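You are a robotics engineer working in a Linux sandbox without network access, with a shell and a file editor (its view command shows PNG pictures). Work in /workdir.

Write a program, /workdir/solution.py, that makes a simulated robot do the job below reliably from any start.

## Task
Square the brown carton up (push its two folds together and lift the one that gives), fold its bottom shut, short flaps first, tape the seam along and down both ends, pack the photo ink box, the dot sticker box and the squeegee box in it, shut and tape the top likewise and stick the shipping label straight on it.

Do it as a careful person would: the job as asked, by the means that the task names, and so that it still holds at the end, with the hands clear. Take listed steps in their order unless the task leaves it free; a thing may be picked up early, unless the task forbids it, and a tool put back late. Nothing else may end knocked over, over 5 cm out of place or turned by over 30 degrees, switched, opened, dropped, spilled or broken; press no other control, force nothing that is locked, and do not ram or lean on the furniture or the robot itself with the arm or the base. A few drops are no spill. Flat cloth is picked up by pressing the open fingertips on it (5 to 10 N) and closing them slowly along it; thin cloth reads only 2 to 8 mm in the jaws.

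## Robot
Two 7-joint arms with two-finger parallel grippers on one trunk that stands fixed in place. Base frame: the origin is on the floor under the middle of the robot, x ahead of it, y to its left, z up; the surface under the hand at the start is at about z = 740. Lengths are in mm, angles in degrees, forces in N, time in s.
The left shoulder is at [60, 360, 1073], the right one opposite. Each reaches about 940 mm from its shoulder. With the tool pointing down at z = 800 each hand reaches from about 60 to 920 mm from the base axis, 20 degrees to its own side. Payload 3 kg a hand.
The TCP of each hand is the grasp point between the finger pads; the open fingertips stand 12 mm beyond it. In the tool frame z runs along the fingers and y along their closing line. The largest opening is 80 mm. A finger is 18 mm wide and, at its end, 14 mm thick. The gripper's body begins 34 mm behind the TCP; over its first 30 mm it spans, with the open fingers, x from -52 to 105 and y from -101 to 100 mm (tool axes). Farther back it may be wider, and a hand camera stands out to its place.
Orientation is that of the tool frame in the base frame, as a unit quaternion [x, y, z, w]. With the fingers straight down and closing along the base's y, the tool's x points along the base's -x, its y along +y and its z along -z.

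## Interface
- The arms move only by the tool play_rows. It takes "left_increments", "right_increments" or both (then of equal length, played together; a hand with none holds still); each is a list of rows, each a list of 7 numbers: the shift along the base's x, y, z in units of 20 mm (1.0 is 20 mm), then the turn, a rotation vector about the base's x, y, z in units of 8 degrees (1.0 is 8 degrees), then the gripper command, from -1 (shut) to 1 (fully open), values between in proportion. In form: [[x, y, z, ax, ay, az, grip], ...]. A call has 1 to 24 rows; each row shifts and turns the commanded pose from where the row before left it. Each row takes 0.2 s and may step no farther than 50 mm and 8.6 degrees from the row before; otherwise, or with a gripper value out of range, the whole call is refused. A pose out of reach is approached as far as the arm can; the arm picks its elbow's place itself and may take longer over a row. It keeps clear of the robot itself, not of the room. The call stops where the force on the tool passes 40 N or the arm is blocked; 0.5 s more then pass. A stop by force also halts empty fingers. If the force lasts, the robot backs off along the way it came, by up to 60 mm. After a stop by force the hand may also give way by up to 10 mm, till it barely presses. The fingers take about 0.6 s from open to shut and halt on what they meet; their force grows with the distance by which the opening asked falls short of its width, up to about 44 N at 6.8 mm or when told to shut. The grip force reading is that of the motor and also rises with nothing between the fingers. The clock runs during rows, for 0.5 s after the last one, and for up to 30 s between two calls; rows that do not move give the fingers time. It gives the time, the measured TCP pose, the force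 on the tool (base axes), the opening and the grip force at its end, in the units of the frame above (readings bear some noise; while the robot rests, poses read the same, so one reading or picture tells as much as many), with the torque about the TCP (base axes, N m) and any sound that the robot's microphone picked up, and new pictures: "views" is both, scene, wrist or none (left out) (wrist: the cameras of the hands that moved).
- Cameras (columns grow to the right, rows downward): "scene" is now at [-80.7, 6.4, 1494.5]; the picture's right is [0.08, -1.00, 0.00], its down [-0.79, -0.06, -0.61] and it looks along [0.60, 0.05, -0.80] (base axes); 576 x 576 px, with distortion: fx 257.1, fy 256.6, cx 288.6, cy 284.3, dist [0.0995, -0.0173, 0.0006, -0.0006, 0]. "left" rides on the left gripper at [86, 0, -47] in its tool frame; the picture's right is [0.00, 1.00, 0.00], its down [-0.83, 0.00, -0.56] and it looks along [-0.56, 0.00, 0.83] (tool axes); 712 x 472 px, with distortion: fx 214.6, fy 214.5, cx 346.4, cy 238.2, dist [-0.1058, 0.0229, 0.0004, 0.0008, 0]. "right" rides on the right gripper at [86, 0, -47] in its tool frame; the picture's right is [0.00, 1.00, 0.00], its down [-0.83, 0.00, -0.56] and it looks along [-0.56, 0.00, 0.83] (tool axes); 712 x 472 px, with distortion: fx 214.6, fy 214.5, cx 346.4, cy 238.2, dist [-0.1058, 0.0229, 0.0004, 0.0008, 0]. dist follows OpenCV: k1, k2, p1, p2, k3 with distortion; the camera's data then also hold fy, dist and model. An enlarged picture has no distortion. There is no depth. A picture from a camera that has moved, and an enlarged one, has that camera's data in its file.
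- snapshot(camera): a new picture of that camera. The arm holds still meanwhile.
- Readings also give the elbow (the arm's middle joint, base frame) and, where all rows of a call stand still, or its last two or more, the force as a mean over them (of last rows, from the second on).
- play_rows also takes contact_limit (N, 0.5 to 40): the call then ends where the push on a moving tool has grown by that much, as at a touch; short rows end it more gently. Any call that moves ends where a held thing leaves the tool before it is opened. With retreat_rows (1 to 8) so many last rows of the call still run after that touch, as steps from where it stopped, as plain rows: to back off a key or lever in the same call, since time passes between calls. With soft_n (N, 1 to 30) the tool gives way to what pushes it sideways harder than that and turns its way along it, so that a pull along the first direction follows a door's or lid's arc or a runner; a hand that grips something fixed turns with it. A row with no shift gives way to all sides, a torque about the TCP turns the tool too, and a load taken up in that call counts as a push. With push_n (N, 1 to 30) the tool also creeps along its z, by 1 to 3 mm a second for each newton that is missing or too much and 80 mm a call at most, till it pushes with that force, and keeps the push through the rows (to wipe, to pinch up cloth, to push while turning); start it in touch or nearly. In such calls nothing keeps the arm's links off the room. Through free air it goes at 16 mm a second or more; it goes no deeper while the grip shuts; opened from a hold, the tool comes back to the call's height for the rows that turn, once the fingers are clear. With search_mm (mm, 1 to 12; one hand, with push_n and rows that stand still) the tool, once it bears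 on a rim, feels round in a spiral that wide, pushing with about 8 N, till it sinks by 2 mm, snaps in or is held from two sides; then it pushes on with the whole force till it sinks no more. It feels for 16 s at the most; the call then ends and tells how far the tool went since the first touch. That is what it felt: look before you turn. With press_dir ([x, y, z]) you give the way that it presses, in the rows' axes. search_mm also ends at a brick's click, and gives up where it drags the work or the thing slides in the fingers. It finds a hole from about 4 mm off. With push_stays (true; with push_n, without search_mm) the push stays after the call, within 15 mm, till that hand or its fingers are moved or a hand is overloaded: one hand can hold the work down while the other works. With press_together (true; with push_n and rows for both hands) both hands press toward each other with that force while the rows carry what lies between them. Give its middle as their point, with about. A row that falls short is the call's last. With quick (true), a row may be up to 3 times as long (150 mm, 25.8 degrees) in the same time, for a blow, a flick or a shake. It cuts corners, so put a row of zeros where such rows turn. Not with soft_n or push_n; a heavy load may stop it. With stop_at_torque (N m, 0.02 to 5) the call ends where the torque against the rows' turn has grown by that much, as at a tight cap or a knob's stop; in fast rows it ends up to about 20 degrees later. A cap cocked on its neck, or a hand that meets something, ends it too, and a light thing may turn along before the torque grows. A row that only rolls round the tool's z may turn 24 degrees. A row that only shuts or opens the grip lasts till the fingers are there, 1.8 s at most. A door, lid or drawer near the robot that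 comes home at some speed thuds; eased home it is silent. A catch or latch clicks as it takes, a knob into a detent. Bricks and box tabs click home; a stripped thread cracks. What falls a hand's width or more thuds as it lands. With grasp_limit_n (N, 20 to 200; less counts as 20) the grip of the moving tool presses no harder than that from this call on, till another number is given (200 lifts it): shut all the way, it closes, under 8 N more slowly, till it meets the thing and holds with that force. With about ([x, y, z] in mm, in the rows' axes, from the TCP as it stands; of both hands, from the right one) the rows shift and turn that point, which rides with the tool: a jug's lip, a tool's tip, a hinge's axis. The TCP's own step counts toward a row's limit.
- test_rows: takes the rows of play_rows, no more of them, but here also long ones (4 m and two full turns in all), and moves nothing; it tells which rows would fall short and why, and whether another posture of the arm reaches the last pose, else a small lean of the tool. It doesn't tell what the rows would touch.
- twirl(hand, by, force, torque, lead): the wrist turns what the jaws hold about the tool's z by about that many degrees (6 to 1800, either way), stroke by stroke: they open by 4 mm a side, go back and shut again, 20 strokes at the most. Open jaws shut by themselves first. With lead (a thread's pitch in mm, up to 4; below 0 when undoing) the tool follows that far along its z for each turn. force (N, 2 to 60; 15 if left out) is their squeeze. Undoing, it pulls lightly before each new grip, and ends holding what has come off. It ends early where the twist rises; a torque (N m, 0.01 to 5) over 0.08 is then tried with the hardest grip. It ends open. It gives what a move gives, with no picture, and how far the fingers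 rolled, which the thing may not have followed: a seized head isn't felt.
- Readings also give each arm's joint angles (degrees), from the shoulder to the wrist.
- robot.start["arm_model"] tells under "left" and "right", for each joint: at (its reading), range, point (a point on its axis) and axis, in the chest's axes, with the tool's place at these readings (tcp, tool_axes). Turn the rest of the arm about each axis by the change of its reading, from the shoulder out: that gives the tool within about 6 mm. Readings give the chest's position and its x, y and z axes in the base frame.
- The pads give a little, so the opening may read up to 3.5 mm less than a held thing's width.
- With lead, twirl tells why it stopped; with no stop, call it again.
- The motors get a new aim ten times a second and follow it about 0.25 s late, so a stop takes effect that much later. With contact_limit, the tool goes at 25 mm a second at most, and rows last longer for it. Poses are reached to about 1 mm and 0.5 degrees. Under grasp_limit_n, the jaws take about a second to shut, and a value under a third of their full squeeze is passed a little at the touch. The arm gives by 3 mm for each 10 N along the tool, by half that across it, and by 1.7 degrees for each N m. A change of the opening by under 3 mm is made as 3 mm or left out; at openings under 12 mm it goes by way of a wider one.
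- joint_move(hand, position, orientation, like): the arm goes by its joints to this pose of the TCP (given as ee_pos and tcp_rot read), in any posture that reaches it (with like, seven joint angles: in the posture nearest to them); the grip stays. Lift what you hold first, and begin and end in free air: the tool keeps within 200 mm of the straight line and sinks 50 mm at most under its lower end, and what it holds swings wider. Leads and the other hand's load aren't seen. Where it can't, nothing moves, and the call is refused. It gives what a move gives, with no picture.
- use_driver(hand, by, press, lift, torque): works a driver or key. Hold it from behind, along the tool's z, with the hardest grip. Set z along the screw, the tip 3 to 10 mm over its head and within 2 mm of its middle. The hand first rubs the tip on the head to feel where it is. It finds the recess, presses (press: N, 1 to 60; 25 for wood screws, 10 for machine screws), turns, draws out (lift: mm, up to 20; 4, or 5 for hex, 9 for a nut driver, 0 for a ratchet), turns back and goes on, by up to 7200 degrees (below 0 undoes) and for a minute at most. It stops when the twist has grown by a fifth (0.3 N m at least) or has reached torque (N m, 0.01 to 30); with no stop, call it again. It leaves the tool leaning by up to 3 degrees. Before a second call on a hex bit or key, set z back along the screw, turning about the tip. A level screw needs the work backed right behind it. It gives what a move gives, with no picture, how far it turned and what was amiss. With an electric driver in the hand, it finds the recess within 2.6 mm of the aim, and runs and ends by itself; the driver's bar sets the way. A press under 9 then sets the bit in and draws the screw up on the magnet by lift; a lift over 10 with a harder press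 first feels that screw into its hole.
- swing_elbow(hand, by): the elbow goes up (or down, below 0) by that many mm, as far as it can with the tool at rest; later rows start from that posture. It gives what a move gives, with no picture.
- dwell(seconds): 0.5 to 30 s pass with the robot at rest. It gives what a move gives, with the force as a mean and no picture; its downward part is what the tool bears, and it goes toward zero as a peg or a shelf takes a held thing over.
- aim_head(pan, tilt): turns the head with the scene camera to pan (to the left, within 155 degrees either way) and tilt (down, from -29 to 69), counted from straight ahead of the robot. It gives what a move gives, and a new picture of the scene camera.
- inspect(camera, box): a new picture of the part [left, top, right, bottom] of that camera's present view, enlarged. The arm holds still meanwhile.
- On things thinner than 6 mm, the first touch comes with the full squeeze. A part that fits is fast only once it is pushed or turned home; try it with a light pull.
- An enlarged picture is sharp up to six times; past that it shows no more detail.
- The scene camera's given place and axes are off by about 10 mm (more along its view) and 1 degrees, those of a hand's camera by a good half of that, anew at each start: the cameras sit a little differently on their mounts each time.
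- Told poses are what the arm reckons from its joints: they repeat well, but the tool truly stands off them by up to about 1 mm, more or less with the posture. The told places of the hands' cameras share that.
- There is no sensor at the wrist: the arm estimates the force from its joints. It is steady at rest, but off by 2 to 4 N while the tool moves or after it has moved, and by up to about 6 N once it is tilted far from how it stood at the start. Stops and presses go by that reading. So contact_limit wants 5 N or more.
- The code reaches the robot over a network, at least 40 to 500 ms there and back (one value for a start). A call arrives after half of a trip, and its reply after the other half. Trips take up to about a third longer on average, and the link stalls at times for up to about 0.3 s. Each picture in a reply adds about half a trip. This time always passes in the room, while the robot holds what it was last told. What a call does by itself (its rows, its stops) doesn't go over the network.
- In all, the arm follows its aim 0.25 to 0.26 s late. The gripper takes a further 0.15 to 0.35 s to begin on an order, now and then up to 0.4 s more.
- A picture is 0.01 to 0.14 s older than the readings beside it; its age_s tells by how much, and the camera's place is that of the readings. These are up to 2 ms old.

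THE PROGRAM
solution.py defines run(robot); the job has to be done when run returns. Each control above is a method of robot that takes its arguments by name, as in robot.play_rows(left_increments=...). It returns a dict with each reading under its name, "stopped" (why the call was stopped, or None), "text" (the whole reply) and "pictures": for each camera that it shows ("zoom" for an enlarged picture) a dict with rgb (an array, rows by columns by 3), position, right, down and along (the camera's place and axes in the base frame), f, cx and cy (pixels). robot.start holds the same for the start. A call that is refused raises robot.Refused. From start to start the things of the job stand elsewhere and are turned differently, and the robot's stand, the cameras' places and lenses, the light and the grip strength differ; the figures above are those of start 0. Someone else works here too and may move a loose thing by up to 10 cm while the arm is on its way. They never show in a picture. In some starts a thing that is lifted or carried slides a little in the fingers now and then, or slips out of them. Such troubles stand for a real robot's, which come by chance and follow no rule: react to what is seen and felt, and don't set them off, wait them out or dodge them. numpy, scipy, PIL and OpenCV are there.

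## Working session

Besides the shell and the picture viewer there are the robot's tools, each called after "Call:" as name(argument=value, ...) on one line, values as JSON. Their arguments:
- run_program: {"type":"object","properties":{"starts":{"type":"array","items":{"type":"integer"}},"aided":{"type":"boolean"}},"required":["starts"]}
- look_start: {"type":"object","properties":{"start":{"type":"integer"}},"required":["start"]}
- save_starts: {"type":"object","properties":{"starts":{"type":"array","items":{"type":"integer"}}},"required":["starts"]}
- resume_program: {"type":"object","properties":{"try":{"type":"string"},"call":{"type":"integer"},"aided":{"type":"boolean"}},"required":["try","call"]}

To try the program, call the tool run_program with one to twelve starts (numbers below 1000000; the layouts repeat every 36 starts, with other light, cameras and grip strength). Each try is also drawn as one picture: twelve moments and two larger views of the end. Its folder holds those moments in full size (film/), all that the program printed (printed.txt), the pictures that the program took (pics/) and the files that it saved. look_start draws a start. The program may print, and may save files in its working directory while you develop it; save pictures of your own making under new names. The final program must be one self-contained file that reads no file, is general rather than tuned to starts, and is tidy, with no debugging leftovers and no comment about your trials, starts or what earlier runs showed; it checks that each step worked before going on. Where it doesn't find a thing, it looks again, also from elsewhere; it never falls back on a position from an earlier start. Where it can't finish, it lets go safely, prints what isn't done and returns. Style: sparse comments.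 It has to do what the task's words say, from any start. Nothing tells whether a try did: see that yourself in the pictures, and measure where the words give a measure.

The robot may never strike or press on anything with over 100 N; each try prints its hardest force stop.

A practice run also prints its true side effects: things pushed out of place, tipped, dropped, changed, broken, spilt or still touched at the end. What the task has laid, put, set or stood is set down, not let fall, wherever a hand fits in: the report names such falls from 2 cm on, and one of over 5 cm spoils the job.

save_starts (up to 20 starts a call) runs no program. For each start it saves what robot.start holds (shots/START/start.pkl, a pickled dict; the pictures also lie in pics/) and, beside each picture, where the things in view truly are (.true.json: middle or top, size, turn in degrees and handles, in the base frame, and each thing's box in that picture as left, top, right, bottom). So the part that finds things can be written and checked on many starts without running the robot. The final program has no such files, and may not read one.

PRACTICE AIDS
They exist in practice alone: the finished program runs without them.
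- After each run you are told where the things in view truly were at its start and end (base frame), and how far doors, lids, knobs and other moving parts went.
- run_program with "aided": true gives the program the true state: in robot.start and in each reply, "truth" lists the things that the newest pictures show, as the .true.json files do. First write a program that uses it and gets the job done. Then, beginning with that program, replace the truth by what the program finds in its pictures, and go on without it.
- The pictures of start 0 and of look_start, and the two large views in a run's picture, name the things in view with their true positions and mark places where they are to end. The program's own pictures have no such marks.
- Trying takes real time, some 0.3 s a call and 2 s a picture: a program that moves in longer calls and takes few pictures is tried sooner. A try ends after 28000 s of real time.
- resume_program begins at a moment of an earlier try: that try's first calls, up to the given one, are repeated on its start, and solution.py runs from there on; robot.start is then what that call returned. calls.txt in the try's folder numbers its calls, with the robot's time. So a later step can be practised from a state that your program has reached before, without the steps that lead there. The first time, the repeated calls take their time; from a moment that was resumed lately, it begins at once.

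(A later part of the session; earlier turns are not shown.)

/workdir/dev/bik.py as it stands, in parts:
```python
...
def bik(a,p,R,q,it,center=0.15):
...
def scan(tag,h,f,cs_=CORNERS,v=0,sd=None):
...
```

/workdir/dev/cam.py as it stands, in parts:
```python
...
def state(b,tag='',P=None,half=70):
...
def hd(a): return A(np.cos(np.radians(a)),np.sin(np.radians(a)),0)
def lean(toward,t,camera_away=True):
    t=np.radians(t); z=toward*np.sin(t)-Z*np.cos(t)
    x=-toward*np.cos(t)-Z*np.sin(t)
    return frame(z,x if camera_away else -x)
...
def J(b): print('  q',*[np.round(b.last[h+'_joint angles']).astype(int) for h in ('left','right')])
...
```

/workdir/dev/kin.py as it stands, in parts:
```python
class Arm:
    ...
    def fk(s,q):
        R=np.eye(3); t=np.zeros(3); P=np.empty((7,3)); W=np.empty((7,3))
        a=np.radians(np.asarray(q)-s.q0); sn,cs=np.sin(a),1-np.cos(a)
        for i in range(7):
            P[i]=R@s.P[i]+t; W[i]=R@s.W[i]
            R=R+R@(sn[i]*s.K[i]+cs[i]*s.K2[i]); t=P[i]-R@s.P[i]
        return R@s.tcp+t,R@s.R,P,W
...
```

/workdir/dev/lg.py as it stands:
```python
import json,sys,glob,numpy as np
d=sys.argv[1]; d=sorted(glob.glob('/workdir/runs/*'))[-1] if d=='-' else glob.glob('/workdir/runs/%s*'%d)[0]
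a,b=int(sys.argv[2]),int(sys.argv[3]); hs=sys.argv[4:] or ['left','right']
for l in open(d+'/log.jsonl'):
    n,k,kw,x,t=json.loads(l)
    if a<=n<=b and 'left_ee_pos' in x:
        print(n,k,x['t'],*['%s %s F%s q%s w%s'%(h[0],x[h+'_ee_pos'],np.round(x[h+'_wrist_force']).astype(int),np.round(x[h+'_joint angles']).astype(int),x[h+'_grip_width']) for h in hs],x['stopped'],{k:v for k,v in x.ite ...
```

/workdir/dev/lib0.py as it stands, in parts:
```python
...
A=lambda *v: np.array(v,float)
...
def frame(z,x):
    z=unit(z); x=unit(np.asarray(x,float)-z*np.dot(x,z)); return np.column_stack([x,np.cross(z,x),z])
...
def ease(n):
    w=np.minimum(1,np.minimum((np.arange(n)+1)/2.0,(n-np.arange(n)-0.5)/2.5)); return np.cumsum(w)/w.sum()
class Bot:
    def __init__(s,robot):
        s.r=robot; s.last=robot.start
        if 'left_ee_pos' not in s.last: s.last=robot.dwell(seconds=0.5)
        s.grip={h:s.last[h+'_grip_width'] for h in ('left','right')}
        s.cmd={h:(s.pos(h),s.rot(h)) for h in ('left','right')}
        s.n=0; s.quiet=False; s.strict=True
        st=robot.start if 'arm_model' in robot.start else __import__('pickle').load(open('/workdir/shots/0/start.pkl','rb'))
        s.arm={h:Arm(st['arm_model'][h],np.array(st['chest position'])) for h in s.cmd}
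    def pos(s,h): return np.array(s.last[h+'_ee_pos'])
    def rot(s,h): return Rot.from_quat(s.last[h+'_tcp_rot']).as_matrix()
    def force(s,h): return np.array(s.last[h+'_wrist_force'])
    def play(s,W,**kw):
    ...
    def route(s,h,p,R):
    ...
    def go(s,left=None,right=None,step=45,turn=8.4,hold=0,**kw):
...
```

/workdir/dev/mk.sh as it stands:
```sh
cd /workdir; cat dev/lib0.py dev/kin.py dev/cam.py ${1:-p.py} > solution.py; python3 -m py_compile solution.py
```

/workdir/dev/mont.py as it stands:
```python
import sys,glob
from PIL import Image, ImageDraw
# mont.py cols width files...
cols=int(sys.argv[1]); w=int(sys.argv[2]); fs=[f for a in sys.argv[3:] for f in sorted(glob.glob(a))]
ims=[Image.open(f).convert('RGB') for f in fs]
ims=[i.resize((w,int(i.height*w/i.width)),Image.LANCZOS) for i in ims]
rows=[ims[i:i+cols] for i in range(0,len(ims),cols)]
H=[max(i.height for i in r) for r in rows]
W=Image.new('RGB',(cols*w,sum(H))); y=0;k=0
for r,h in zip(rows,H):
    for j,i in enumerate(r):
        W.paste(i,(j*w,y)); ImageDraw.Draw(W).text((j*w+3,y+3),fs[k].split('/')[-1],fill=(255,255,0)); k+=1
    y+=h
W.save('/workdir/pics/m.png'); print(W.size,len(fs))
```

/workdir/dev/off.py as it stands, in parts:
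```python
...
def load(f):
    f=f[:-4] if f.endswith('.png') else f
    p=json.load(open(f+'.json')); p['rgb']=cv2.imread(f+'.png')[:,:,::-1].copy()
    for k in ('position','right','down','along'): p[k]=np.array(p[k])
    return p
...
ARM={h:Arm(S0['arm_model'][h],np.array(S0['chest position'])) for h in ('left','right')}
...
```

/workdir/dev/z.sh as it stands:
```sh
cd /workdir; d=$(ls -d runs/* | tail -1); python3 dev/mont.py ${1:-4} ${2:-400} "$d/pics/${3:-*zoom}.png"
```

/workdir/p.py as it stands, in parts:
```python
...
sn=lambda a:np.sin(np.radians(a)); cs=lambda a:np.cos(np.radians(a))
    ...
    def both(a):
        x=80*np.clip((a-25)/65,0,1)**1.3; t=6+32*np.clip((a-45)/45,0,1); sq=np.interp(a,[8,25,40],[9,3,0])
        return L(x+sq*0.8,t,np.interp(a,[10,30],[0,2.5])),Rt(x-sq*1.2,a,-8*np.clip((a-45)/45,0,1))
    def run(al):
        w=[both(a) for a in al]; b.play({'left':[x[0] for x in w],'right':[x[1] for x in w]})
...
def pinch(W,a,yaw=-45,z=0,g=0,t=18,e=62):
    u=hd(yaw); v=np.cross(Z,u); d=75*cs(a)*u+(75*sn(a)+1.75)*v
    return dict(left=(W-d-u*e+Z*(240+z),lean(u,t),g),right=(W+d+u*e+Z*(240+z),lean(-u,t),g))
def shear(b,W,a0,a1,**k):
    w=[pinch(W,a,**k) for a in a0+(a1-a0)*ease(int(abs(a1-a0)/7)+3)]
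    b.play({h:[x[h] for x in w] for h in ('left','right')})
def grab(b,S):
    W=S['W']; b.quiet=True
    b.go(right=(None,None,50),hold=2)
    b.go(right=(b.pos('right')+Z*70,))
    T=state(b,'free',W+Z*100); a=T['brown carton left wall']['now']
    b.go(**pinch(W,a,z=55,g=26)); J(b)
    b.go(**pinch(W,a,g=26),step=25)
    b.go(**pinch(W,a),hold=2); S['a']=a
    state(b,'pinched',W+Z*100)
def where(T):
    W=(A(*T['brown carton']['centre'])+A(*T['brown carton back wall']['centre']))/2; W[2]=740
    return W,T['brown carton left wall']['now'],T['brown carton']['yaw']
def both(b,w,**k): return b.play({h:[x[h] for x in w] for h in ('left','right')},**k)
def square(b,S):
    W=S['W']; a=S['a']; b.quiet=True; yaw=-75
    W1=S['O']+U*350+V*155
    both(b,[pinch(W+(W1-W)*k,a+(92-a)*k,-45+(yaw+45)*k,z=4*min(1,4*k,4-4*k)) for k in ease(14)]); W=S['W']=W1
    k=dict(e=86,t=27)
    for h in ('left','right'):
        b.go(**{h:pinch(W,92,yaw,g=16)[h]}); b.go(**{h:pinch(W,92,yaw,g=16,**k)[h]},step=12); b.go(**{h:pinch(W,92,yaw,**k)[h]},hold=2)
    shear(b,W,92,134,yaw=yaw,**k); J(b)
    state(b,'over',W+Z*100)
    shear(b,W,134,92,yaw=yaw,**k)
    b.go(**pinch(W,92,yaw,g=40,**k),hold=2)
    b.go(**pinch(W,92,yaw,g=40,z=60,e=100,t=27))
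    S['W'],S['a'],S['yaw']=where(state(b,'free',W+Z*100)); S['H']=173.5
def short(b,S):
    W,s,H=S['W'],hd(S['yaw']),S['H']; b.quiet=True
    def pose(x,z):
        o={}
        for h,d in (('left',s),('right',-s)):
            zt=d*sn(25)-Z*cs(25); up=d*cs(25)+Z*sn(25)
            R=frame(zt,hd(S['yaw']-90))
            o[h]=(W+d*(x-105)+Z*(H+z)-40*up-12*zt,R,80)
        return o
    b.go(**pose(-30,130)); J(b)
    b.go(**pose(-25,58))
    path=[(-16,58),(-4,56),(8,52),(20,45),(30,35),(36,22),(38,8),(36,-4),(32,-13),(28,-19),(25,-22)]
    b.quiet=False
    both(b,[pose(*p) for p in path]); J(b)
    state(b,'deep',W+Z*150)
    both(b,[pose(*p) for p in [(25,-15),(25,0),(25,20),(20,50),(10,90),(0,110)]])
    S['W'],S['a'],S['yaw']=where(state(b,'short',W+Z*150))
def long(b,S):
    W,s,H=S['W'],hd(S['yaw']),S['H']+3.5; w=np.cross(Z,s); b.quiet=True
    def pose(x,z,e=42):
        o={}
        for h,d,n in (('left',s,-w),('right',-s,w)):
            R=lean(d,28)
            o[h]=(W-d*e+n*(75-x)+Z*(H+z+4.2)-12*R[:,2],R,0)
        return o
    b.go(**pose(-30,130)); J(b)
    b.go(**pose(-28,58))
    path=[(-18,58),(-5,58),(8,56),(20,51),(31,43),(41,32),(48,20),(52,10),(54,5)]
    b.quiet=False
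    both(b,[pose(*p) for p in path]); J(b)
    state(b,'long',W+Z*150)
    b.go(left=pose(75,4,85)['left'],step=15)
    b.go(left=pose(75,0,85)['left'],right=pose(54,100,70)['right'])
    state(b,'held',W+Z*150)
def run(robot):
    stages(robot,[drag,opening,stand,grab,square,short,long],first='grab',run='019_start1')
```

Call:
resume_program(try="019_start1", call=33, aided=true)

```text
start 1: the program ran to its end; ended at 103 s after 23 calls; force stops 1, the hardest at 55 N; side effects: order back bottom is still touched; order front bottom is still touched; picture: runs/023_start1/film.png
truly, at the start (base frame, mm): brown carton middle [562.0, -244.0, 742.0], turned -45.0 degrees; photo ink box middle [346.0, -192.0, 761.0], turned -134.0 degrees; brown carton inside top [531.0, -275.0, 818.0], turned -45.0 degrees; dot sticker box middle [436.0, -50.0, 759.0], turned -100.0 degrees; squeegee box middle [716.0, -85.0, 752.0], turned 94.0 degrees; shipping label middle [548.0, 11.0, 815.0], turned -45.0 degrees; label feeder middle [566.0, 29.0, 777.0], turned -45.0 degrees; brown carton back bottom flap middle [605.0, -413.0, 751.0], turned to 0.0 degrees (shut 90.0, open 0.0); brown carton front bottom flap middle [499.0, -307.0, 742.0], turned to 0.0 degrees (shut 90.0, open 0.0); brown carton left bottom flap middle [481.0, -283.0, 748.0], turned to 0.0 degrees (shut 90.0, open 0.0); brown carton left top flap middle [601.0, -163.0, 748.0], turned to 0.0 degrees (shut 90.0, open 0.0); brown carton back wall middle [668.0, -350.0, 751.0], turned to 178.0 degrees (shut 90.0, open 0.0); brown carton front top flap middle [625.0, -181.0, 742.0], turned to 0.0 degrees (shut 90.0, open 0.0); light switch rocker middle [872.0, 165.0, 1193.0],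 turned to 7.0 degrees (shut -7.0, open 7.0); brown carton left wall middle [541.0, -223.0, 748.0], turned to 2.0 degrees (shut 90.0, open 0.0); carton leaflet middle [915.0, -40.0, 873.0], turned -45.0 degrees
truly, at the end (base frame, mm): brown carton middle [476.0, -277.0, 866.0], turned -93.0 degrees; photo ink box middle [346.0, -192.0, 761.0], turned -134.0 degrees; brown carton inside top [553.0, -281.0, 911.0], turned -93.0 degrees; dot sticker box middle [436.0, -50.0, 759.0], turned -100.0 degrees; squeegee box middle [716.0, -85.0, 752.0], turned 94.0 degrees; shipping label middle [548.0, 11.0, 815.0], turned -45.0 degrees; brown carton front bottom flap middle [481.0, -278.0, 955.0], turned to 7.0 degrees (shut 90.0, open 0.0); brown carton back bottom flap middle [625.0, -285.0, 955.0], turned to 7.6 degrees (shut 90.0, open 0.0); brown carton right bottom flap middle [549.0, -352.0, 927.0], turned to 68.4 degrees (shut 90.0, open 0.0); brown carton left bottom flap middle [557.0, -210.0, 926.0], turned to 70.4 degrees (shut 90.0, open 0.0); brown carton back wall middle [630.0, -285.0, 866.0], turned to 90.0 degrees (shut 90.0, open 0.0); brown carton right wall middle [547.0, -388.0, 866.0], turned to 90.0 degrees (shut 90.0, open 0.0); brown carton left wall middle [559.0, -174.0, 866.0], turned to 90.0 degrees (shut 90.0, open 0.0); brown carton front top flap middle [476.0, -277.0, 778.0], turned to -1.0 degrees (shut 90.0, open 0.0); brown carton back top flap middle [629.0, -285.0, 778.0], turned to 1.4 degrees (shut 90.0, open 0.0); brown carton left top flap middle [559.0, -174.0, 782.0], turned to -0.3 degrees (shut 90.0, open 0.0)
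truly, parts that move: brown carton back bottom flap turns from 90 (shut) to 0 (open) degrees: 0 at the start, -8.1 to 9 on the way, 7.6 at the end; brown carton front bottom flap turns from 90 (shut) to 0 (open) degrees: 0 at the start, -6.6 to 10.2 on the way, 7 at the end; brown carton left bottom flap turns from 90 (shut) to 0 (open) degrees: 0 at the start, 0 to 134.3 on the way, 70.4 at the end; brown carton left top flap turns from 90 (shut) to 0 (open) degrees: 0 at the start, -0.3 to 0 on the way, -0.3 at the end; brown carton back wall turns from 90 (shut) to 0 (open) degrees: 178 at the start, 76.7 to 178 on the way, 90 at the end; brown carton front top flap turns from 90 (shut) to 0 (open) degrees: 0 at the start, -1.7 to 1.7 on the way, -1 at the end; light switch rocker turns from -7 (shut) to 7 (open) degrees: 7 at the start, 7 to 7 on the way, 7 at the end; brown carton left wall turns from 90 (shut) to 0 (open) degrees: 2 at the start, 2 to 103.3 on the way, 90 at the end
  q [ 29  40  32  89 -15  32 -15] [ -40   17   39  116   18   58 -116]
over [484.0, -302.0, 866.0] -81.0 89 kbf9 ktf2 kw77 fbf10 ftf0 lbf0 lw103 rbf-0 rtf-0 rw103
free [480.0, -252.0, 866.0] -74.0 90 kbf-1 kw122 fbf-1 ftf0 lbf0 ltf-0 lw58 rbf-1 rtf-0 rw58
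== square call 46 real 72
  q [ 18  10  27 119  15  30  49] [-38  10  23 111  18  74 -37]
t93.0 l [520.0, -157.5, 887.3] F[2 0 5] w80 | r [586.7, -388.2, 886.3] F[-2  8  4] w80 
  q [ 28  33  21 112   6  15  54] [-35  20  26 124  18  51 -38]
deep [480.0, -286.0, 866.0] -81.0 90 kbf-1 ktf1 kw93 fbf-1 lbf134 ltf-0 lw87 rbf124 rtf-0 rw87
t95.4 l [513.0, -131.8, 1016.5] F[ 0  1 -2] w80 | r [594.5, -414.9, 1017.3] F[ 1  2 -1] w80 
short [478.0, -281.0, 866.0] -82.0 90 kbf-1 kw93 fbf-1 ftf0 lbf70 ltf-0 lw87 rbf85 rtf-0 rw87
== short call 52 real 90
  q [ 17  24  43 104  -6  32 -24] [ -35   16   35  104   20   68 -107]
t102.8 l [469.1, -235.6, 989.0] F[-11   4   2] w7 | r [634.4, -329.5, 990.8] F[10 -4 -2] w0 stopped in row 5 (left hand): the force on the tool passed its limit a
ABORT stop ['both(b,[pose(*p) for p in path]); J(b)']
  q [ 19  32  39 104 -10  28 -25] [ -39   15   37  117   22   56 -113]
abort [476.0, -277.0, 866.0] -93.0 90 kbf8 ktf1 kw90 fbf7 ftf-1 lbf70 ltf-0 lw90 rbf68 rw90
```

```bash
cd /workdir; python3 dev/lg.py - 34 46 | cut -c1-230; sh dev/z.sh 3 400
```

```text
34 play_rows 64.6 l [471.8, -264.6, 981.4] F[-3  2  2] q[ 30  36  31  91 -17  41 -10] w3.1 r [651.9, -341.2, 980.2] F[ 2 -2  1] q[ -36   19   36  111    7   58 -110] w3.1 None {}
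35 play_rows 66.0 l [472.6, -263.6, 979.0] F[-1  1 -1] q[ 30  36  30  91 -17  40 -10] w16.3 r [651.1, -340.6, 980.0] F[ 0 -1  3] q[ -36   19   36  111    7   58 -110] w3.1 None {}
36 play_rows 67.4 l [466.9, -241.0, 979.6] F[ 3  0 -2] q[ 24  31  34 104 -14  24 -13] w16.7 r [650.4, -339.7, 979.8] F[-3  0  4] q[ -36   19   36  111    7   59 -110] w3.4 None {}
37 play_rows 69.2 l [470.0, -239.3, 980.0] F[ 6 -1 -2] q[ 24  31  33 105 -15  24 -13] w3.7 r [649.4, -339.4, 980.0] F[-7  1  5] q[ -36   19   36  111    7   59 -110] w3.7 None {}
38 play_rows 71.0 l [467.1, -240.4, 980.3] F[ 2  1 -1] q[ 24  31  34 105 -14  24 -13] w3.4 r [648.5, -339.4, 979.2] F[-3  1  0] q[ -36   19   36  111    7   59 -110] w16.7 None {}
39 play_rows 72.4 l [468.3, -240.5, 980.2] F[4 2 1] q[ 24  31  33 104 -14  24 -12] w3.4 r [657.1, -363.4, 979.6] F[-4  3  0] q[ -40   24   36  107   13   64 -116] w17.0 None {}
40 play_rows 74.2 l [469.6, -239.7, 980.1] F[ 7  0 -1] q[ 25  31  33 105 -15  24 -12] w3.7 r [655.6, -363.3, 979.8] F[-8  2  3] q[ -39   24   36  106   12   65 -116] w4.8 None {}
41 play_rows 76.8 l [491.6, -286.7, 979.5] F[-13  -2   0] q[ 29  40  32  89 -15  32 -15] w5.4 r [628.5, -321.0, 981.1] F[12  4 -1] q[ -40   17   39  116   18   58 -116] w5.4 None {}
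43 play_rows 79.9 l [470.6, -240.3, 980.3] F[10 -2  0] q[ 25  31  33 104 -15  24 -12] w3.7 r [654.8, -361.2, 979.6] F[-10   5   1] q[ -39   24   36  106   13   65 -116] w3.7 None {}
44 play_rows 83.1 l [472.6, -239.4, 980.1] F[0 1 0] q[ 26  31  32 105 -16  23 -11] w40.1 r [652.7, -360.5, 980.2] F[ 1  0 -2] q[ -39   24   36  106   12   67 -116] w40.1 None {}
45 play_rows 84.5 l [462.7, -227.2, 1038.7] F[ 0  2 -3] q[ 20  24  38 106  -9  30 -16] w40.1 r [661.4, -377.6, 1039.9] F[0 0 1] q[ -40   20   36  101   14   72 -116] w40.5 None {}
(1200, 800) 6
```

View /workdir/pics/m.png

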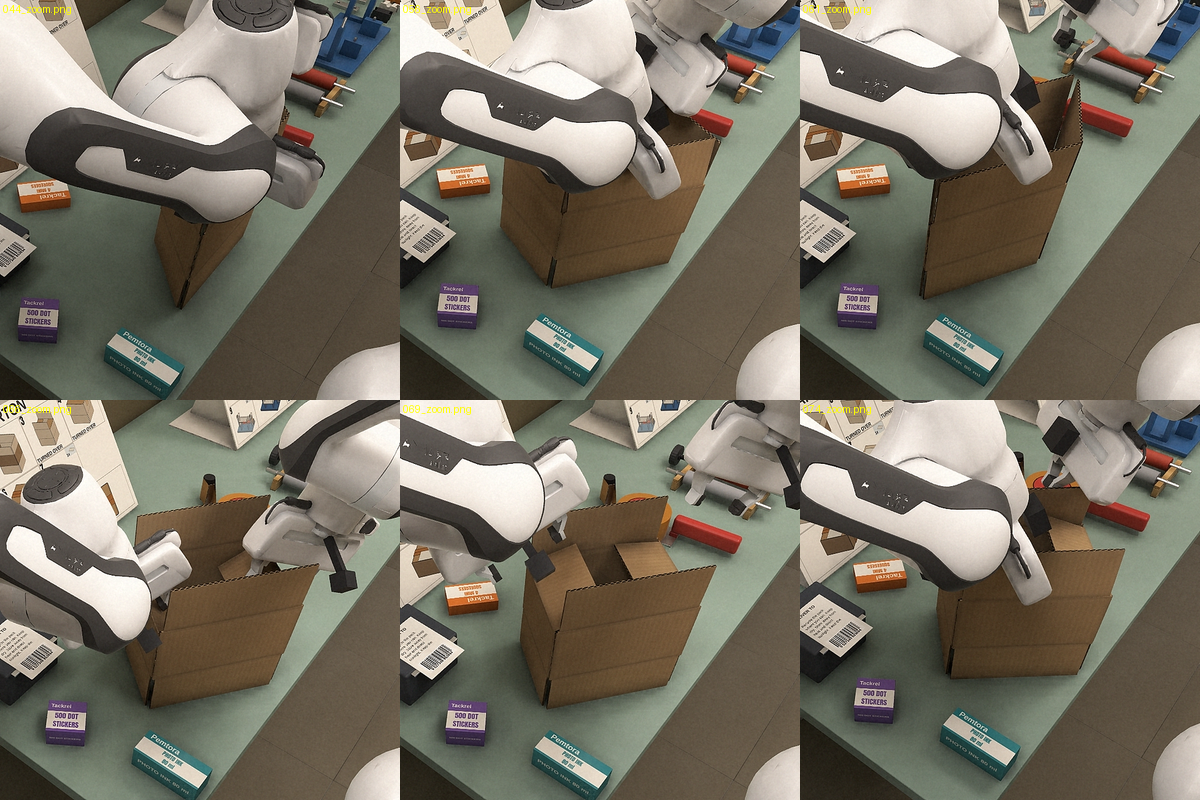

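```bash
cd /workdir; python3 - <<'EOF'
s=open('p.py').read()
i=s.index('def grab('); j=s.index('def where(')
s=s[:i]+'''def grab(b,S):
    W=S['W']; b.quiet=True
    b.go(right=(None,None,50),hold=2)
    b.go(right=(b.pos('right')+Z*70,))
    T=state(b,'free',W+Z*100); a=T['brown carton left wall']['now']
    b.go(**pinch(W,a,z=55,g=34,e=55,t=28)); J(b)
    b.go(**pinch(W,a,g=34,e=55,t=28),step=25)
    b.go(**pinch(W,a,g=12,e=55,t=28))
    b.go(**pinch(W,a,g=12,e=75,t=28),step=10)
    b.go(**pinch(W,a,e=75,t=28)); S['a']=a
    state(b,'pinched',W+Z*100)
'''+s[j:]
i=s.index('def square('); j=s.index('def long(')
s=s[:i]+'''def square(b,S):
    W=S['W']; a=S['a']; b.quiet=False; yaw=-75
    W1=S['O']+U*350+V*155
    k=dict(e=75,t=28)
    both(b,[pinch(W+(W1-W)*x,a+(92-a)*x,-45+(yaw+45)*x,z=4*min(1,4*x,4-4*x),**k) for x in ease(14)]); W=S['W']=W1
    shear(b,W,92,133,yaw=yaw,**k); J(b)
    state(b,'over',W+Z*100)
    shear(b,W,133,92,yaw=yaw,**k)
    b.go(**pinch(W,92,yaw,g=40,**k))
    b.go(**pinch(W,92,yaw,g=40,z=60,e=100,t=27))
    S['W'],S['a'],S['yaw']=where(state(b,'free',W+Z*100)); S['H']=173.5
def short(b,S):
    W,s,H=S['W'],hd(S['yaw']),S['H']; b.quiet=True; t=10
    def one(h,x,z):
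        d=s if h=='left' else -s
        zt=d*sn(t)-Z*cs(t); up=d*cs(t)+Z*sn(t)
        return (W+d*(x-105)+Z*(H+z)-40*up-12*zt,frame(zt,hd(S['yaw']-90)),80)
    pose=lambda x,z:{h:one(h,x,z) for h in ('left','right')}
    b.go(**pose(-30,130)); J(b)
    b.go(**pose(-25,58))
    path=[(-16,58),(-4,56),(8,52),(20,45),(30,35),(36,22),(38,8),(36,-4),(32,-13),(28,-19),(25,-22)]
    b.quiet=False
    both(b,[pose(*p) for p in path]); J(b)
    b.go(left=one('left',17,-24),right=one('right',9,-25),step=4)
    state(b,'deep',W+Z*150)
    b.go(**pose(25,-22),step=6)
    both(b,[pose(*p) for p in [(25,-15),(25,0),(25,20),(20,50),(10,90),(0,110)]])
    S['W'],S['a'],S['yaw']=where(state(b,'short',W+Z*150))
    return False
'''+s[j:]
s=s.replace("first='grab',run='019_start1'","first='stand',run='017_start1'")
open('p.py','w').write(s)
EOF
sh dev/mk.sh
```

```text
(no output)
```

Call:
resume_program(try="017_start1", call=26, aided=true)

```text
start 1: the program ran to its end; ended at 91 s after 24 calls; force stops 0; side effects: none; picture: runs/024_start1/film.png
truly, at the start (base frame, mm): brown carton middle [562.0, -244.0, 742.0], turned -45.0 degrees; photo ink box middle [346.0, -192.0, 761.0], turned -134.0 degrees; brown carton inside top [531.0, -275.0, 818.0], turned -45.0 degrees; dot sticker box middle [436.0, -50.0, 759.0], turned -100.0 degrees; squeegee box middle [716.0, -85.0, 752.0], turned 94.0 degrees; shipping label middle [548.0, 11.0, 815.0], turned -45.0 degrees; label feeder middle [566.0, 29.0, 777.0], turned -45.0 degrees; brown carton back bottom flap middle [605.0, -413.0, 751.0], turned to 0.0 degrees (shut 90.0, open 0.0); brown carton front bottom flap middle [499.0, -307.0, 742.0], turned to 0.0 degrees (shut 90.0, open 0.0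); brown carton left bottom flap middle [481.0, -283.0, 748.0], turned to 0.0 degrees (shut 90.0, open 0.0); brown carton left top flap middle [601.0, -163.0, 748.0], turned to 0.0 degrees (shut 90.0, open 0.0); brown carton back wall middle [668.0, -350.0, 751.0], turned to 178.0 degrees (shut 90.0, open 0.0); brown carton front top flap middle [625.0, -181.0, 742.0], turned to 0.0 degrees (shut 90.0, open 0.0); light switch rocker middle [872.0, 165.0, 1193.0], turned to 7.0 degrees (shut -7.0, open 7.0); brown carton left wall middle [541.0, -223.0, 748.0], turned to 2.0 degrees (shut 90.0, open 0.0); carton leaflet middle [915.0, -40.0, 873.0], turned -45.0 degrees
truly, at the end (base frame, mm): brown carton middle [488.0, -319.0, 866.0], turned -74.0 degrees; photo ink box middle [346.0, -192.0, 761.0], turned -134.0 degrees; brown carton inside top [562.0, -298.0, 911.0], turned -74.0 degrees; dot sticker box middle [436.0, -50.0, 759.0], turned -100.0 degrees; squeegee box middle [716.0, -85.0, 752.0], turned 94.0 degrees; shipping label middle [548.0, 11.0, 815.0], turned -45.0 degrees; brown carton left bottom flap middle [542.0, -236.0, 917.0], turned to 84.6 degrees (shut 90.0, open 0.0); brown carton right bottom flap middle [583.0, -367.0, 918.0], turned to 83.5 degrees (shut 90.0, open 0.0); brown carton left wall middle [533.0, -199.0, 866.0], turned to 87.4 degrees (shut 90.0, open 0.0); brown carton right wall middle [592.0, -404.0, 866.0], turned to 87.4 degrees (shut 90.0, open 0.0); brown carton front bottom flap middle [488.0, -319.0, 955.0], turned to 0.7 degrees (shut 90.0, open 0.0); brown carton back bottom flap middle [637.0, -284.0, 955.0], turned to 0.5 degrees (shut 90.0, open 0.0); brown carton back wall middle [637.0, -284.0, 866.0], turned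 to 92.6 degrees (shut 90.0, open 0.0); brown carton left top flap middle [533.0, -198.0, 782.0], turned to -1.0 degrees (shut 90.0, open 0.0); brown carton right top flap middle [592.0, -404.0, 782.0], turned to -0.0 degrees (shut 90.0, open 0.0); brown carton front top flap middle [488.0, -319.0, 778.0], turned to 0.2 degrees (shut 90.0, open 0.0)
truly, parts that move: brown carton back bottom flap turns from 90 (shut) to 0 (open) degrees: 0 at the start, -0.7 to 1.4 on the way, 0.5 at the end; brown carton front bottom flap turns from 90 (shut) to 0 (open) degrees: 0 at the start, -0.1 to 1.4 on the way, 0.7 at the end; brown carton left bottom flap turns from 90 (shut) to 0 (open) degrees: 0 at the start, -3.1 to 145.5 on the way, 84.6 at the end; brown carton left top flap turns from 90 (shut) to 0 (open) degrees: 0 at the start, -1 to 0 on the way, -1 at the end; brown carton back wall turns from 90 (shut) to 0 (open) degrees: 178 at the start, 49.4 to 178 on the way, 92.6 at the end; brown carton front top flap turns from 90 (shut) to 0 (open) degrees: 0 at the start, 0 to 0.7 on the way, 0.2 at the end; light switch rocker turns from -7 (shut) to 7 (open) degrees: 7 at the start, 7 to 7 on the way, 7 at the end; brown carton left wall turns from 90 (shut) to 0 (open) degrees: 2 at the start, 2 to 130.6 on the way, 87.4 at the end
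free [517.0, -354.0, 866.0] -45.0 90 kbf0 ktf-0 kw133 fbf0 lbf0 ltf0 lw47 rbf-0 rtf-0 rw47
  q [ 45  34  17  86 -26  36  30] [ -32   40   38   73   -3   94 -132]
pinched [516.0, -342.0, 867.0] -44.0 90 kbf-1 kw136 fbf-0 ftf1 lbf-2 ltf-1 lw44 rbf-2 rtf-0 rw44
== grab call 35 real 27
t67.2 l [468.4, -251.7, 979.6] F[-2  2 -3] w3 | r [653.7, -351.8, 980.2] F[1 2 0] w3 
t69.7 l [499.5, -293.5, 979.8] F[-3  0  0] w3 | r [622.2, -309.7, 980.3] F[3 2 0] w3 
  q [ 27  42  34  87 -20  31 -12] [ -41   17   41  116   19   59 -116]
over [516.0, -364.0, 866.0] -76.0 90 kbf1 ktf-0 kw49 fbf1 ftf0 lbf-2 ltf-1 lw131 rbf-2 rw131
t72.5 l [469.1, -251.6, 979.5] F[ 0  3 -1] w3 | r [653.9, -352.6, 980.1] F[1 1 1] w3 
t73.9 l [469.1, -251.4, 978.5] F[0 2 0] w40 | r [653.7, -352.4, 979.7] F[0 1 0] w40 
t75.3 l [462.1, -227.0, 1039.3] F[-1  3  1] w40 | r [659.0, -376.0, 1039.5] F[0 1 0] w40 
free [486.0, -320.0, 866.0] -75.0 90 kbf0 kw92 fbf1 ftf0 lbf-2 ltf-1 lw88 rbf-2 rtf-0 rw88
== square call 42 real 61
  q [ 25  19  24 101  -4  52  64] [-37   6  24 114   7  65 -32]
t83.8 l [528.5, -187.3, 897.0] F[ 1 -3  0] w80 | r [590.7, -417.1, 896.0] F[0 6 2] w80 
  q [ 31  39  21  94 -12  40  70] [-36  16  28 128   3  42 -26]
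t85.8 l [526.8, -179.4, 893.6] F[ 2 -3 -1] w80 | r [594.9, -432.3, 892.4] F[-2  6 -1] w80 
deep [488.0, -323.0, 867.0] -75.0 90 kbf0 kw91 fbf1 ftf0 lbf146 ltf-1 lw89 rbf151 rtf-0 rw89
t88.1 l [528.8, -185.0, 897.3] F[-1  1  1] w80 | r [591.1, -419.8, 895.8] F[0 2 3] w80 
t90.2 l [522.1, -159.5, 1027.2] F[1 2 0] w80 | r [597.5, -444.4, 1027.7] F[0 1 1] w80 
short [488.0, -319.0, 866.0] -74.0 90 kbf0 kw93 fbf1 ftf0 lbf85 ltf-1 lw87 rbf84 rtf-0 rw87
```

```bash
cd /workdir; python3 - <<'EOF'
s=open('p.py').read()
s=s.replace("""    return False
def long""","def long").replace("first='stand',run='017_start1'","first='short',run='024_start1'")
s=s.replace("    both(b,[pose(*p) for p in path]); J(b)\n    state(b,'long'","    for i in range(0,9,3): both(b,[pose(*p) for p in path[i:i+3]]); state(b,'l',W+Z*150)\n    J(b); state(b,'long'")
open('p.py','w').write(s)
import pickle
S=pickle.load(open('runs/024_start1/square.pkl','rb'))
import json,numpy as np
L=[json.loads(l) for l in open('runs/024_start1/log.jsonl')]
x=L[-1][3]; print(L[-1][0])
from scipy.spatial.transform import Rotation as Rot
x=[l[3] for l in L if 'left_ee_pos' in l[3]][-1]
S.update(n=L[-1][0],W=np.array([562.5,-301.5,740]),yaw=-74,a=87,cmd={h:(np.array(x[h+'_ee_pos']),Rot.from_quat(x[h+'_tcp_rot']).as_matrix()) for h in ('left','right')},grip={'left':80,'right':80})
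pickle.dump(S,open('runs/024_start1/short.pkl','wb'))
EOF
sh dev/mk.sh; tail -1 runs/024_start1/calls.txt
```

```text
50
50 90.5 s inspect
```

Call:
resume_program(try="024_start1", call=50, aided=true)

```text
start 1: the program ran to its end; ended at 99 s after 6 calls; force stops 1, the hardest at 46 N; side effects: order back bottom is still touched; order front bottom is still touched; picture: runs/025_start1/film.png
truly, at the start (base frame, mm): brown carton middle [562.0, -244.0, 742.0], turned -45.0 degrees; photo ink box middle [346.0, -192.0, 761.0], turned -134.0 degrees; brown carton inside top [531.0, -275.0, 818.0], turned -45.0 degrees; dot sticker box middle [436.0, -50.0, 759.0], turned -100.0 degrees; squeegee box middle [716.0, -85.0, 752.0], turned 94.0 degrees; shipping label middle [548.0, 11.0, 815.0], turned -45.0 degrees; label feeder middle [566.0, 29.0, 777.0], turned -45.0 degrees; brown carton back bottom flap middle [605.0, -413.0, 751.0], turned to 0.0 degrees (shut 90.0, open 0.0); brown carton front bottom flap middle [499.0, -307.0, 742.0], turned to 0.0 degrees (shut 90.0, open 0.0); brown carton left bottom flap middle [481.0, -283.0, 748.0], turned to 0.0 degrees (shut 90.0, open 0.0); brown carton left top flap middle [601.0, -163.0, 748.0], turned to 0.0 degrees (shut 90.0, open 0.0); brown carton back wall middle [668.0, -350.0, 751.0], turned to 178.0 degrees (shut 90.0, open 0.0); brown carton front top flap middle [625.0, -181.0, 742.0], turned to 0.0 degrees (shut 90.0, open 0.0); light switch rocker middle [872.0, 165.0, 1193.0], turned to 7.0 degrees (shut -7.0, open 7.0); brown carton left wall middle [541.0, -223.0, 748.0], turned to 2.0 degrees (shut 90.0, open 0.0); carton leaflet middle [915.0, -40.0,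 873.0], turned -45.0 degrees
truly, at the end (base frame, mm): brown carton middle [482.0, -313.0, 866.0], turned -85.0 degrees; photo ink box middle [346.0, -192.0, 761.0], turned -134.0 degrees; brown carton inside top [559.0, -307.0, 911.0], turned -85.0 degrees; dot sticker box middle [436.0, -50.0, 759.0], turned -100.0 degrees; squeegee box middle [716.0, -85.0, 752.0], turned 94.0 degrees; shipping label middle [548.0, 11.0, 815.0], turned -45.0 degrees; brown carton front bottom flap middle [497.0, -312.0, 953.0], turned to 21.9 degrees (shut 90.0, open 0.0); brown carton back bottom flap middle [623.0, -302.0, 953.0], turned to 19.6 degrees (shut 90.0, open 0.0); brown carton left bottom flap middle [554.0, -238.0, 919.0], turned to 82.0 degrees (shut 90.0, open 0.0); brown carton right bottom flap middle [564.0, -376.0, 918.0], turned to 82.9 degrees (shut 90.0, open 0.0); brown carton back wall middle [636.0, -301.0, 866.0], turned to 89.9 degrees (shut 90.0, open 0.0); brown carton left wall middle [551.0, -201.0, 866.0], turned to 90.1 degrees (shut 90.0, open 0.0); brown carton right wall middle [568.0, -414.0, 866.0], turned to 90.1 degrees (shut 90.0, open 0.0); brown carton front top flap middle [482.0, -313.0, 778.0], turned to -0.1 degrees (shut 90.0, open 0.0); brown carton back top flap middle [636.0, -301.0, 778.0], turned to -0.5 degrees (shut 90.0, open 0.0); brown carton left top flap middle [551.0, -200.0, 782.0], turned to -1.0 degrees (shut 90.0, open 0.0)
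truly, parts that move: brown carton back bottom flap turns from 90 (shut) to 0 (open) degrees: 0 at the start, -0.7 to 19.6 on the way, 19.6 at the end; brown carton front bottom flap turns from 90 (shut) to 0 (open) degrees: 0 at the start, -0.1 to 22.3 on the way, 21.9 at the end; brown carton left bottom flap turns from 90 (shut) to 0 (open) degrees: 0 at the start, -3.1 to 145.5 on the way, 82 at the end; brown carton left top flap turns from 90 (shut) to 0 (open) degrees: 0 at the start, -1 to 0 on the way, -1 at the end; brown carton back wall turns from 90 (shut) to 0 (open) degrees: 178 at the start, 49.4 to 178 on the way, 89.9 at the end; brown carton front top flap turns from 90 (shut) to 0 (open) degrees: 0 at the start, -1 to 0.7 on the way, -0.1 at the end; light switch rocker turns from -7 (shut) to 7 (open) degrees: 7 at the start, 7 to 7 on the way, 7 at the end; brown carton left wall turns from 90 (shut) to 0 (open) degrees: 2 at the start, 2 to 130.6 on the way, 90.1 at the end
  q [ 23  31  42  94 -21  35  -5] [ -39   23   41   97   13   74 -110]
t97.0 l [482.5, -274.6, 987.8] F[-9  4  0] w0 | r [642.4, -330.6, 988.1] F[ 7 -2 -1] w0 
l [485.0, -317.0, 866.0] -80.0 90 kbf15 ktf0 kw90 fbf18 ftf0 lbf81 ltf-1 lw90 rbf83 rw90
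t98.9 l [484.7, -273.9, 986.4] F[-12   9   2] w8 | r [633.9, -342.4, 987.0] F[12 -4  0] w0 stopped in row 3 (left hand): the force on the tool passed its limit a
ABORT stop ["for i in range(0,9,3): both(b,[pose(*p) for p in path[i:i+3]]); state(b,'l',W+Z*150)"]
  q [ 23  39  38  94 -23  30  -8] [ -43   18   41  114   16   60 -118]
abort [482.0, -313.0, 866.0] -85.0 90 kbf20 ktf-0 kw90 fbf22 ftf-0 lbf82 ltf-1 lw90 rbf83 rw90
```

```bash
cd /workdir
python3 - <<'EOF'
s=open('p.py').read()
i=s.index('def long('); j=s.index('def run(robot')
s=s[:i]+'''def tip(p,R,g=0):
    return (p-12*R[:,2]+Z*(9*abs(R[2,0])+(g/2+14)*abs(R[2,1])),R,g)
def long(b,S):
    W,s,H=S['W'],hd(S['yaw']),S['H']+3.5; w=np.cross(Z,s); b.quiet=True
    P=lambda a,c,z:W+s*a+w*c+Z*(H+z)
    RR=lean(-w,0); RL=lean(w,40)
    b.go(right=tip(P(0,38,110),RR,80),left=tip(P(-75,-125,110),RL)); J(b)
    b.go(right=tip(P(0,38,-7),RR,80),left=tip(P(-75,-105,68),RL),step=30)
    state(b,'shorts held',W+Z*150)
    b.quiet=False
    path=[(-14,68),(-4,66),(6,62),(16,55),(25,46),(32,36),(37,25),(40,14),(42,7),(42,5)]
    b.play({'left':[tip(P(-75,x-75,z),RL) for x,z in path]}); J(b)
    state(b,'front',W+Z*150)
    b.quiet=True
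    b.go(right=tip(P(0,38,100),RR,80))
    b.go(right=tip(P(60,110,100),RR,0))
    b.go(right=tip(P(60,105,68),RR,0))
    b.quiet=False
    b.play({'right':[tip(P(60,75-x,z),RR) for x,z in path]}); J(b)
    state(b,'back',W+Z*150)
    RL2=lean(s,28)
    f,_,_=b.route('left',None,RL2)
    b.play({'left':[tip(P(-75-8*k,-33+33*k*k,7),f(k)[1]) for k in ease(15)]}); J(b)
    b.go(left=tip(P(-83,0,1.5),RL2,0),step=5)
    b.go(right=tip(P(70,40,150),RR))
    T=state(b,'held',W+Z*150); print(T['brown carton front bottom flap'],T['brown carton back bottom flap'])
    S['W'],S['a'],S['yaw']=where(T)
'''+s[j:]
open('p.py','w').write(s)
EOF
sh dev/mk.sh
```

```text
(no output)
```

Call:
resume_program(try="024_start1", call=50, aided=true)

```text
start 1: the program ran to its end; ended at 101 s after 5 calls; force stops 0; side effects: order left bottom is still touched; order right bottom is still touched; order front bottom is still touched; picture: runs/026_start1/film.png
truly, at the start (base frame, mm): brown carton middle [562.0, -244.0, 742.0], turned -45.0 degrees; photo ink box middle [346.0, -192.0, 761.0], turned -134.0 degrees; brown carton inside top [531.0, -275.0, 818.0], turned -45.0 degrees; dot sticker box middle [436.0, -50.0, 759.0], turned -100.0 degrees; squeegee box middle [716.0, -85.0, 752.0], turned 94.0 degrees; shipping label middle [548.0, 11.0, 815.0], turned -45.0 degrees; label feeder middle [566.0, 29.0, 777.0], turned -45.0 degrees; brown carton back bottom flap middle [605.0, -413.0, 751.0], turned to 0.0 degrees (shut 90.0, open 0.0); brown carton front bottom flap middle [499.0, -307.0, 742.0], turned to 0.0 degrees (shut 90.0, open 0.0); brown carton left bottom flap middle [481.0, -283.0, 748.0], turned to 0.0 degrees (shut 90.0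, open 0.0); brown carton left top flap middle [601.0, -163.0, 748.0], turned to 0.0 degrees (shut 90.0, open 0.0); brown carton back wall middle [668.0, -350.0, 751.0], turned to 178.0 degrees (shut 90.0, open 0.0); brown carton front top flap middle [625.0, -181.0, 742.0], turned to 0.0 degrees (shut 90.0, open 0.0); light switch rocker middle [872.0, 165.0, 1193.0], turned to 7.0 degrees (shut -7.0, open 7.0); brown carton left wall middle [541.0, -223.0, 748.0], turned to 2.0 degrees (shut 90.0, open 0.0); carton leaflet middle [915.0, -40.0, 873.0], turned -45.0 degrees
truly, at the end (base frame, mm): brown carton middle [490.0, -319.0, 866.0], turned -74.0 degrees; photo ink box middle [346.0, -192.0, 761.0], turned -134.0 degrees; brown carton inside top [564.0, -298.0, 911.0], turned -74.0 degrees; dot sticker box middle [436.0, -50.0, 759.0], turned -100.0 degrees; squeegee box middle [716.0, -85.0, 752.0], turned 94.0 degrees; shipping label middle [548.0, 11.0, 815.0], turned -45.0 degrees; brown carton back bottom flap middle [639.0, -283.0, 955.0], turned to 0.5 degrees (shut 90.0, open 0.0); brown carton back wall middle [639.0, -283.0, 866.0], turned to 92.5 degrees (shut 90.0, open 0.0); brown carton front bottom flap middle [505.0, -315.0, 952.0], turned to 23.8 degrees (shut 90.0, open 0.0); brown carton right bottom flap middle [585.0, -367.0, 910.0], turned to 94.6 degrees (shut 90.0, open 0.0); brown carton left bottom flap middle [544.0, -235.0, 910.0], turned to 95.2 degrees (shut 90.0, open 0.0); brown carton right wall middle [594.0, -404.0, 866.0], turned to 87.5 degrees (shut 90.0, open 0.0); brown carton left wall middle [535.0, -198.0, 866.0], turned to 87.5 degrees (shut 90.0, open 0.0); brown carton back top flap middle [638.0, -283.0,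 778.0], turned to 1.9 degrees (shut 90.0, open 0.0); brown carton right top flap middle [594.0, -404.0, 782.0], turned to -0.0 degrees (shut 90.0, open 0.0); brown carton left top flap middle [535.0, -197.0, 782.0], turned to -1.0 degrees (shut 90.0, open 0.0)
truly, parts that move: brown carton back bottom flap turns from 90 (shut) to 0 (open) degrees: 0 at the start, 0 to 0.5 on the way, 0.5 at the end; brown carton front bottom flap turns from 90 (shut) to 0 (open) degrees: 0 at the start, 0 to 23.8 on the way, 23.8 at the end; brown carton left bottom flap turns from 90 (shut) to 0 (open) degrees: 0 at the start, 0 to 95.4 on the way, 95.2 at the end; brown carton left top flap turns from 90 (shut) to 0 (open) degrees: 0 at the start, -1 to 0 on the way, -1 at the end; brown carton back wall turns from 90 (shut) to 0 (open) degrees: 178 at the start, 92.5 to 178 on the way, 92.5 at the end; brown carton front top flap turns from 90 (shut) to 0 (open) degrees: 0 at the start, 0 to 0.2 on the way, 0.2 at the end; light switch rocker turns from -7 (shut) to 7 (open) degrees: 7 at the start, 7 to 7 on the way, 7 at the end; brown carton left wall turns from 90 (shut) to 0 (open) degrees: 2 at the start, 2 to 87.5 on the way, 87.5 at the end
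  q [ 60  32  12  83 -49  71 106] [ -27    2   35  122   -1   57 -188]
shorts held [488.0, -319.0, 866.0] -74.0 90 kbf0 ktf1 kw92 fbf1 lbf95 ltf-1 lw88 rbf95 rtf-0 rw88
  REACH left  row 5 (row 5: the arm would meet the other arm; short by 6.0 mm and 0.0 degrees)
ABORT reach ["b.play({'left':[tip(P(-75,x-75,z),RL) for x,z in path]}); J(b)"]
  q [ 55  37  10  83 -53  64 106] [ -30   14   38  128  -13   42 -179]
abort [490.0, -319.0, 866.0] -74.0 90 kbf0 ktf2 kw92 fbf24 lbf95 ltf-1 lw88 rbf95 rtf-0 rw88
```

```bash
cd /workdir; cat >> dev/bik.py <<'EOF'
def balls(h,q,g=0):
    p,R,P,W=ARM[h].fk(q); o=[]; 
    def cap(a,b,r,n,name): o.extend((a+(b-a)*k,r,name) for k in np.linspace(0,1,n))
    cap(P[1]-60*W[1],P[1]+60*W[1],60,3,'l2'); cap(P[2]-220*W[2],P[2]-70*W[2],60,4,'l3'); cap(P[3]-60*W[3],P[3]+60*W[3],60,3,'l4')
    cap(P[4]-310*W[4],P[4]-210*W[4],60,3,'l5'); cap(P[4]-200*W[4]-70*W[5],P[4]-20*W[4]-80*W[5],30,6,'l5b')
    cap(P[5]-70*W[5],P[5]+10*W[5],52,3,'l6'); cap(P[6]-160*W[6],P[6]-27*W[6],44,5,'l7')
    T=lambda *v:p+R@A(*v)
    cap(T(0,-78,-62),T(0,78,-62),25,7,'hand'); cap(T(0,-70,-82),T(0,70,-82),28,6,'hand'); cap(T(-38,0,-62),T(-38,0,-72),17,2,'block'); cap(T(90,0,-64),T(90,0,-72),19,2,'cam')
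    for sg in (1,-1): cap(T(0,sg*(g/2+7),4),T(0,sg*(g/2+14),-28),10,3,'finger')
    return np.array([x[0] for x in o]),np.array([x[1] for x in o]),[x[2] for x in o]
def gap(ql,qr,gl=0,gr=0):
    a,ra,na=balls('left',ql,gl); b,rb,nb=balls('right',qr,gr)
    d=np.linalg.norm(a[:,None]-b[None],axis=2)-ra[:,None]-rb[None]; i,j=np.unravel_index(d.argmin(),d.shape)
    return int(d[i,j]),na[i],nb[j]
EOF
cat > /tmp/a.py <<'EOF'
exec(open('/workdir/dev/bik.py').read())
print('ref',gap([55,37,10,83,-53,64,106],[-30,14,38,128,-13,42,-179],0,80))
print('ref',gap([52,64,16,36,-20,64,19],[-25,25,29,100,1,69,-132]))
print('ref',gap([53,65,16,34,-20,65,19],[-25,25,30,97,2,73,-132],60,60))
for r in ('022','023','024','025','026'):
    L=[json.loads(l) for l in open(glob.glob('/workdir/runs/%s*/log.jsonl'%r)[0])]
    print(r,sorted((gap(l[3]['left_joint angles'],l[3]['right_joint angles']),l[0]) for l in L if 'left_joint angles' in l[3])[:3])
EOF
python3 /tmp/a.py
```

```text
ref (-1, 'l7', 'hand')
ref (-22, 'l5', 'l6')
ref (1, 'l5', 'l6')
022 [((7, 'l5', 'hand'), 69), ((27, 'l5', 'l5b'), 34), ((45, 'l6', 'l4'), 36)]
023 [((-10, 'l5', 'hand'), 41), ((-7, 'l5', 'hand'), 34), ((-6, 'l5', 'hand'), 35)]
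024 [((-21, 'l5', 'hand'), 37), ((27, 'l5', 'hand'), 45), ((29, 'l5', 'hand'), 48)]
025 [((11, 'l5', 'hand'), 55), ((23, 'l5', 'hand'), 53), ((52, 'l5', 'hand'), 51)]
026 [((6, 'l7', 'hand'), 54), ((43, 'block', 'l6'), 52), ((71, 'l6', 'l5'), 51)]
```

```bash
cd /workdir; cat > /tmp/a.py <<'EOF'
exec(open('/workdir/dev/bik.py').read())
for h,q in (('left',[27,42,34,87,-20,31,-12]),('right',[-41,17,41,116,19,59,-116])):
    p,R,P,W=ARM[h].fk(q); print(p); print(np.c_[P,W*100])
print(ARM['left'].fk(np.zeros(7)))
EOF
python3 /tmp/a.py; python3 dev/lg.py 024 37 37
```

```text
[ 509.3 -289.3  986.8]
[[  60.1  360.  1073.1    0.     0.  -100. ]
 [  60.1  360.  1073.1   45.4   89.1    0. ]
 [ 248.5  264.  1307.9  -59.6   30.4  -74.3]
 [ 272.8  199.8 1262.2   74.7   55.   -37.4]
 [ 445.8 -126.3 1128.   -32.6   79.3   51.5]
 [ 445.8 -126.3 1128.    90.    42.7   -8.8]
 [ 496.4 -243.7 1074.8  -13.    45.6   88.1]]
[ 626.  -311.1  983.5]
[[  60.1 -360.  1073.1    0.     0.   100. ]
 [  60.1 -360.  1073.1   65.6   75.5    0. ]
 [ 129.8 -420.6 1375.3   22.1  -19.2   95.6]
 [ 210.3 -418.8 1357.1    2.2   98.1   19.2]
 [ 561.3 -392.6 1182.9   78.    10.3  -61.8]
 [ 561.3 -392.6 1182.9   22.4   87.5   43. ]
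 [ 636.  -357.  1071.7  -10.    45.9  -88.3]]
(array([ -28. ,  359.9, 1980. ]), array([[ 1.,  0., -0.],
       [-0.,  1., -0.],
       [ 0.,  0.,  1.]]), array([[  60.1,  360. , 1073.1],
       [  60.1,  360. , 1073.1],
       [  60.1,  360. , 1389.1],
       [ 142.6,  360. , 1389.1],
       [  60.1,  359.9, 1773.1],
       [  60.1,  359.9, 1773.1],
       [ -27.9,  360. , 1880. ]]), array([[ 0.,  0., -1.],
       [ 0.,  1.,  0.],
       [ 0.,  0., -1.],
       [ 0.,  1.,  0.],
       [ 0.,  0., -1.],
       [ 0.,  1.,  0.],
       [ 0.,  0., -1.]]))
37 play_rows 69.7 l [499.5, -293.5, 979.8] F[-3  0  0] q[ 27  42  34  87 -20  31 -12] w3.1 r [622.2, -309.7, 980.3] F[3 2 0] q[ -41   17   41  116   19   59 -116] w3.1 None {}
```

```bash
cd /workdir; sed -i "s/    p,R,P,W=ARM\[h\].fk(q); o=\[\]; /    p,R,P,W=ARM[h].fk(q); o=[]; W[::2]*=1 if h=='right' else -1/" dev/bik.py; cat > /tmp/a.py <<'EOF'
exec(open('/workdir/dev/bik.py').read())
print(ARM['left'].lim.T)
for r,n in (('019',41),('021',43),('026',54)):
    x=[l[3] for l in map(json.loads,open(glob.glob('/workdir/runs/%s*/log.jsonl'%r)[0])) if l[0]==n][0]
    print('ref',gap(x['left_joint angles'],x['right_joint angles'],x['left_grip_width'],x['right_grip_width']))
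for r in ('022','023','024','025','026'):
    L=[json.loads(l) for l in open(glob.glob('/workdir/runs/%s*/log.jsonl'%r)[0])]
    print(r,sorted((gap(l[3]['left_joint angles'],l[3]['right_joint angles']),l[0]) for l in L if 'left_joint angles' in l[3])[:3])
EOF
python3 /tmp/a.py
```

```text
[[-164.  -99. -164.    6. -164.  -33. -209.]
 [ 164.   99.  164.  174.  164.  179.  119.]]
ref (12, 'l7', 'l5')Traceback (most recent call last):
  File "/tmp/a.py", line 4, in <module>
    x=[l[3] for l in map(json.loads,open(glob.glob('/workdir/runs/%s*/log.jsonl'%r)[0])) if l[0]==n][0]
      ~~~~~~~~~~~~~~~~~~~~~~~~~~~~~~~~~~~~~~~~~~~~~~~~~~~~~~~~~~~~~~~~~~~~~~~~~~~~~~~~~~~~~~~~~~~~~~^^^
IndexError: list index out of range
```

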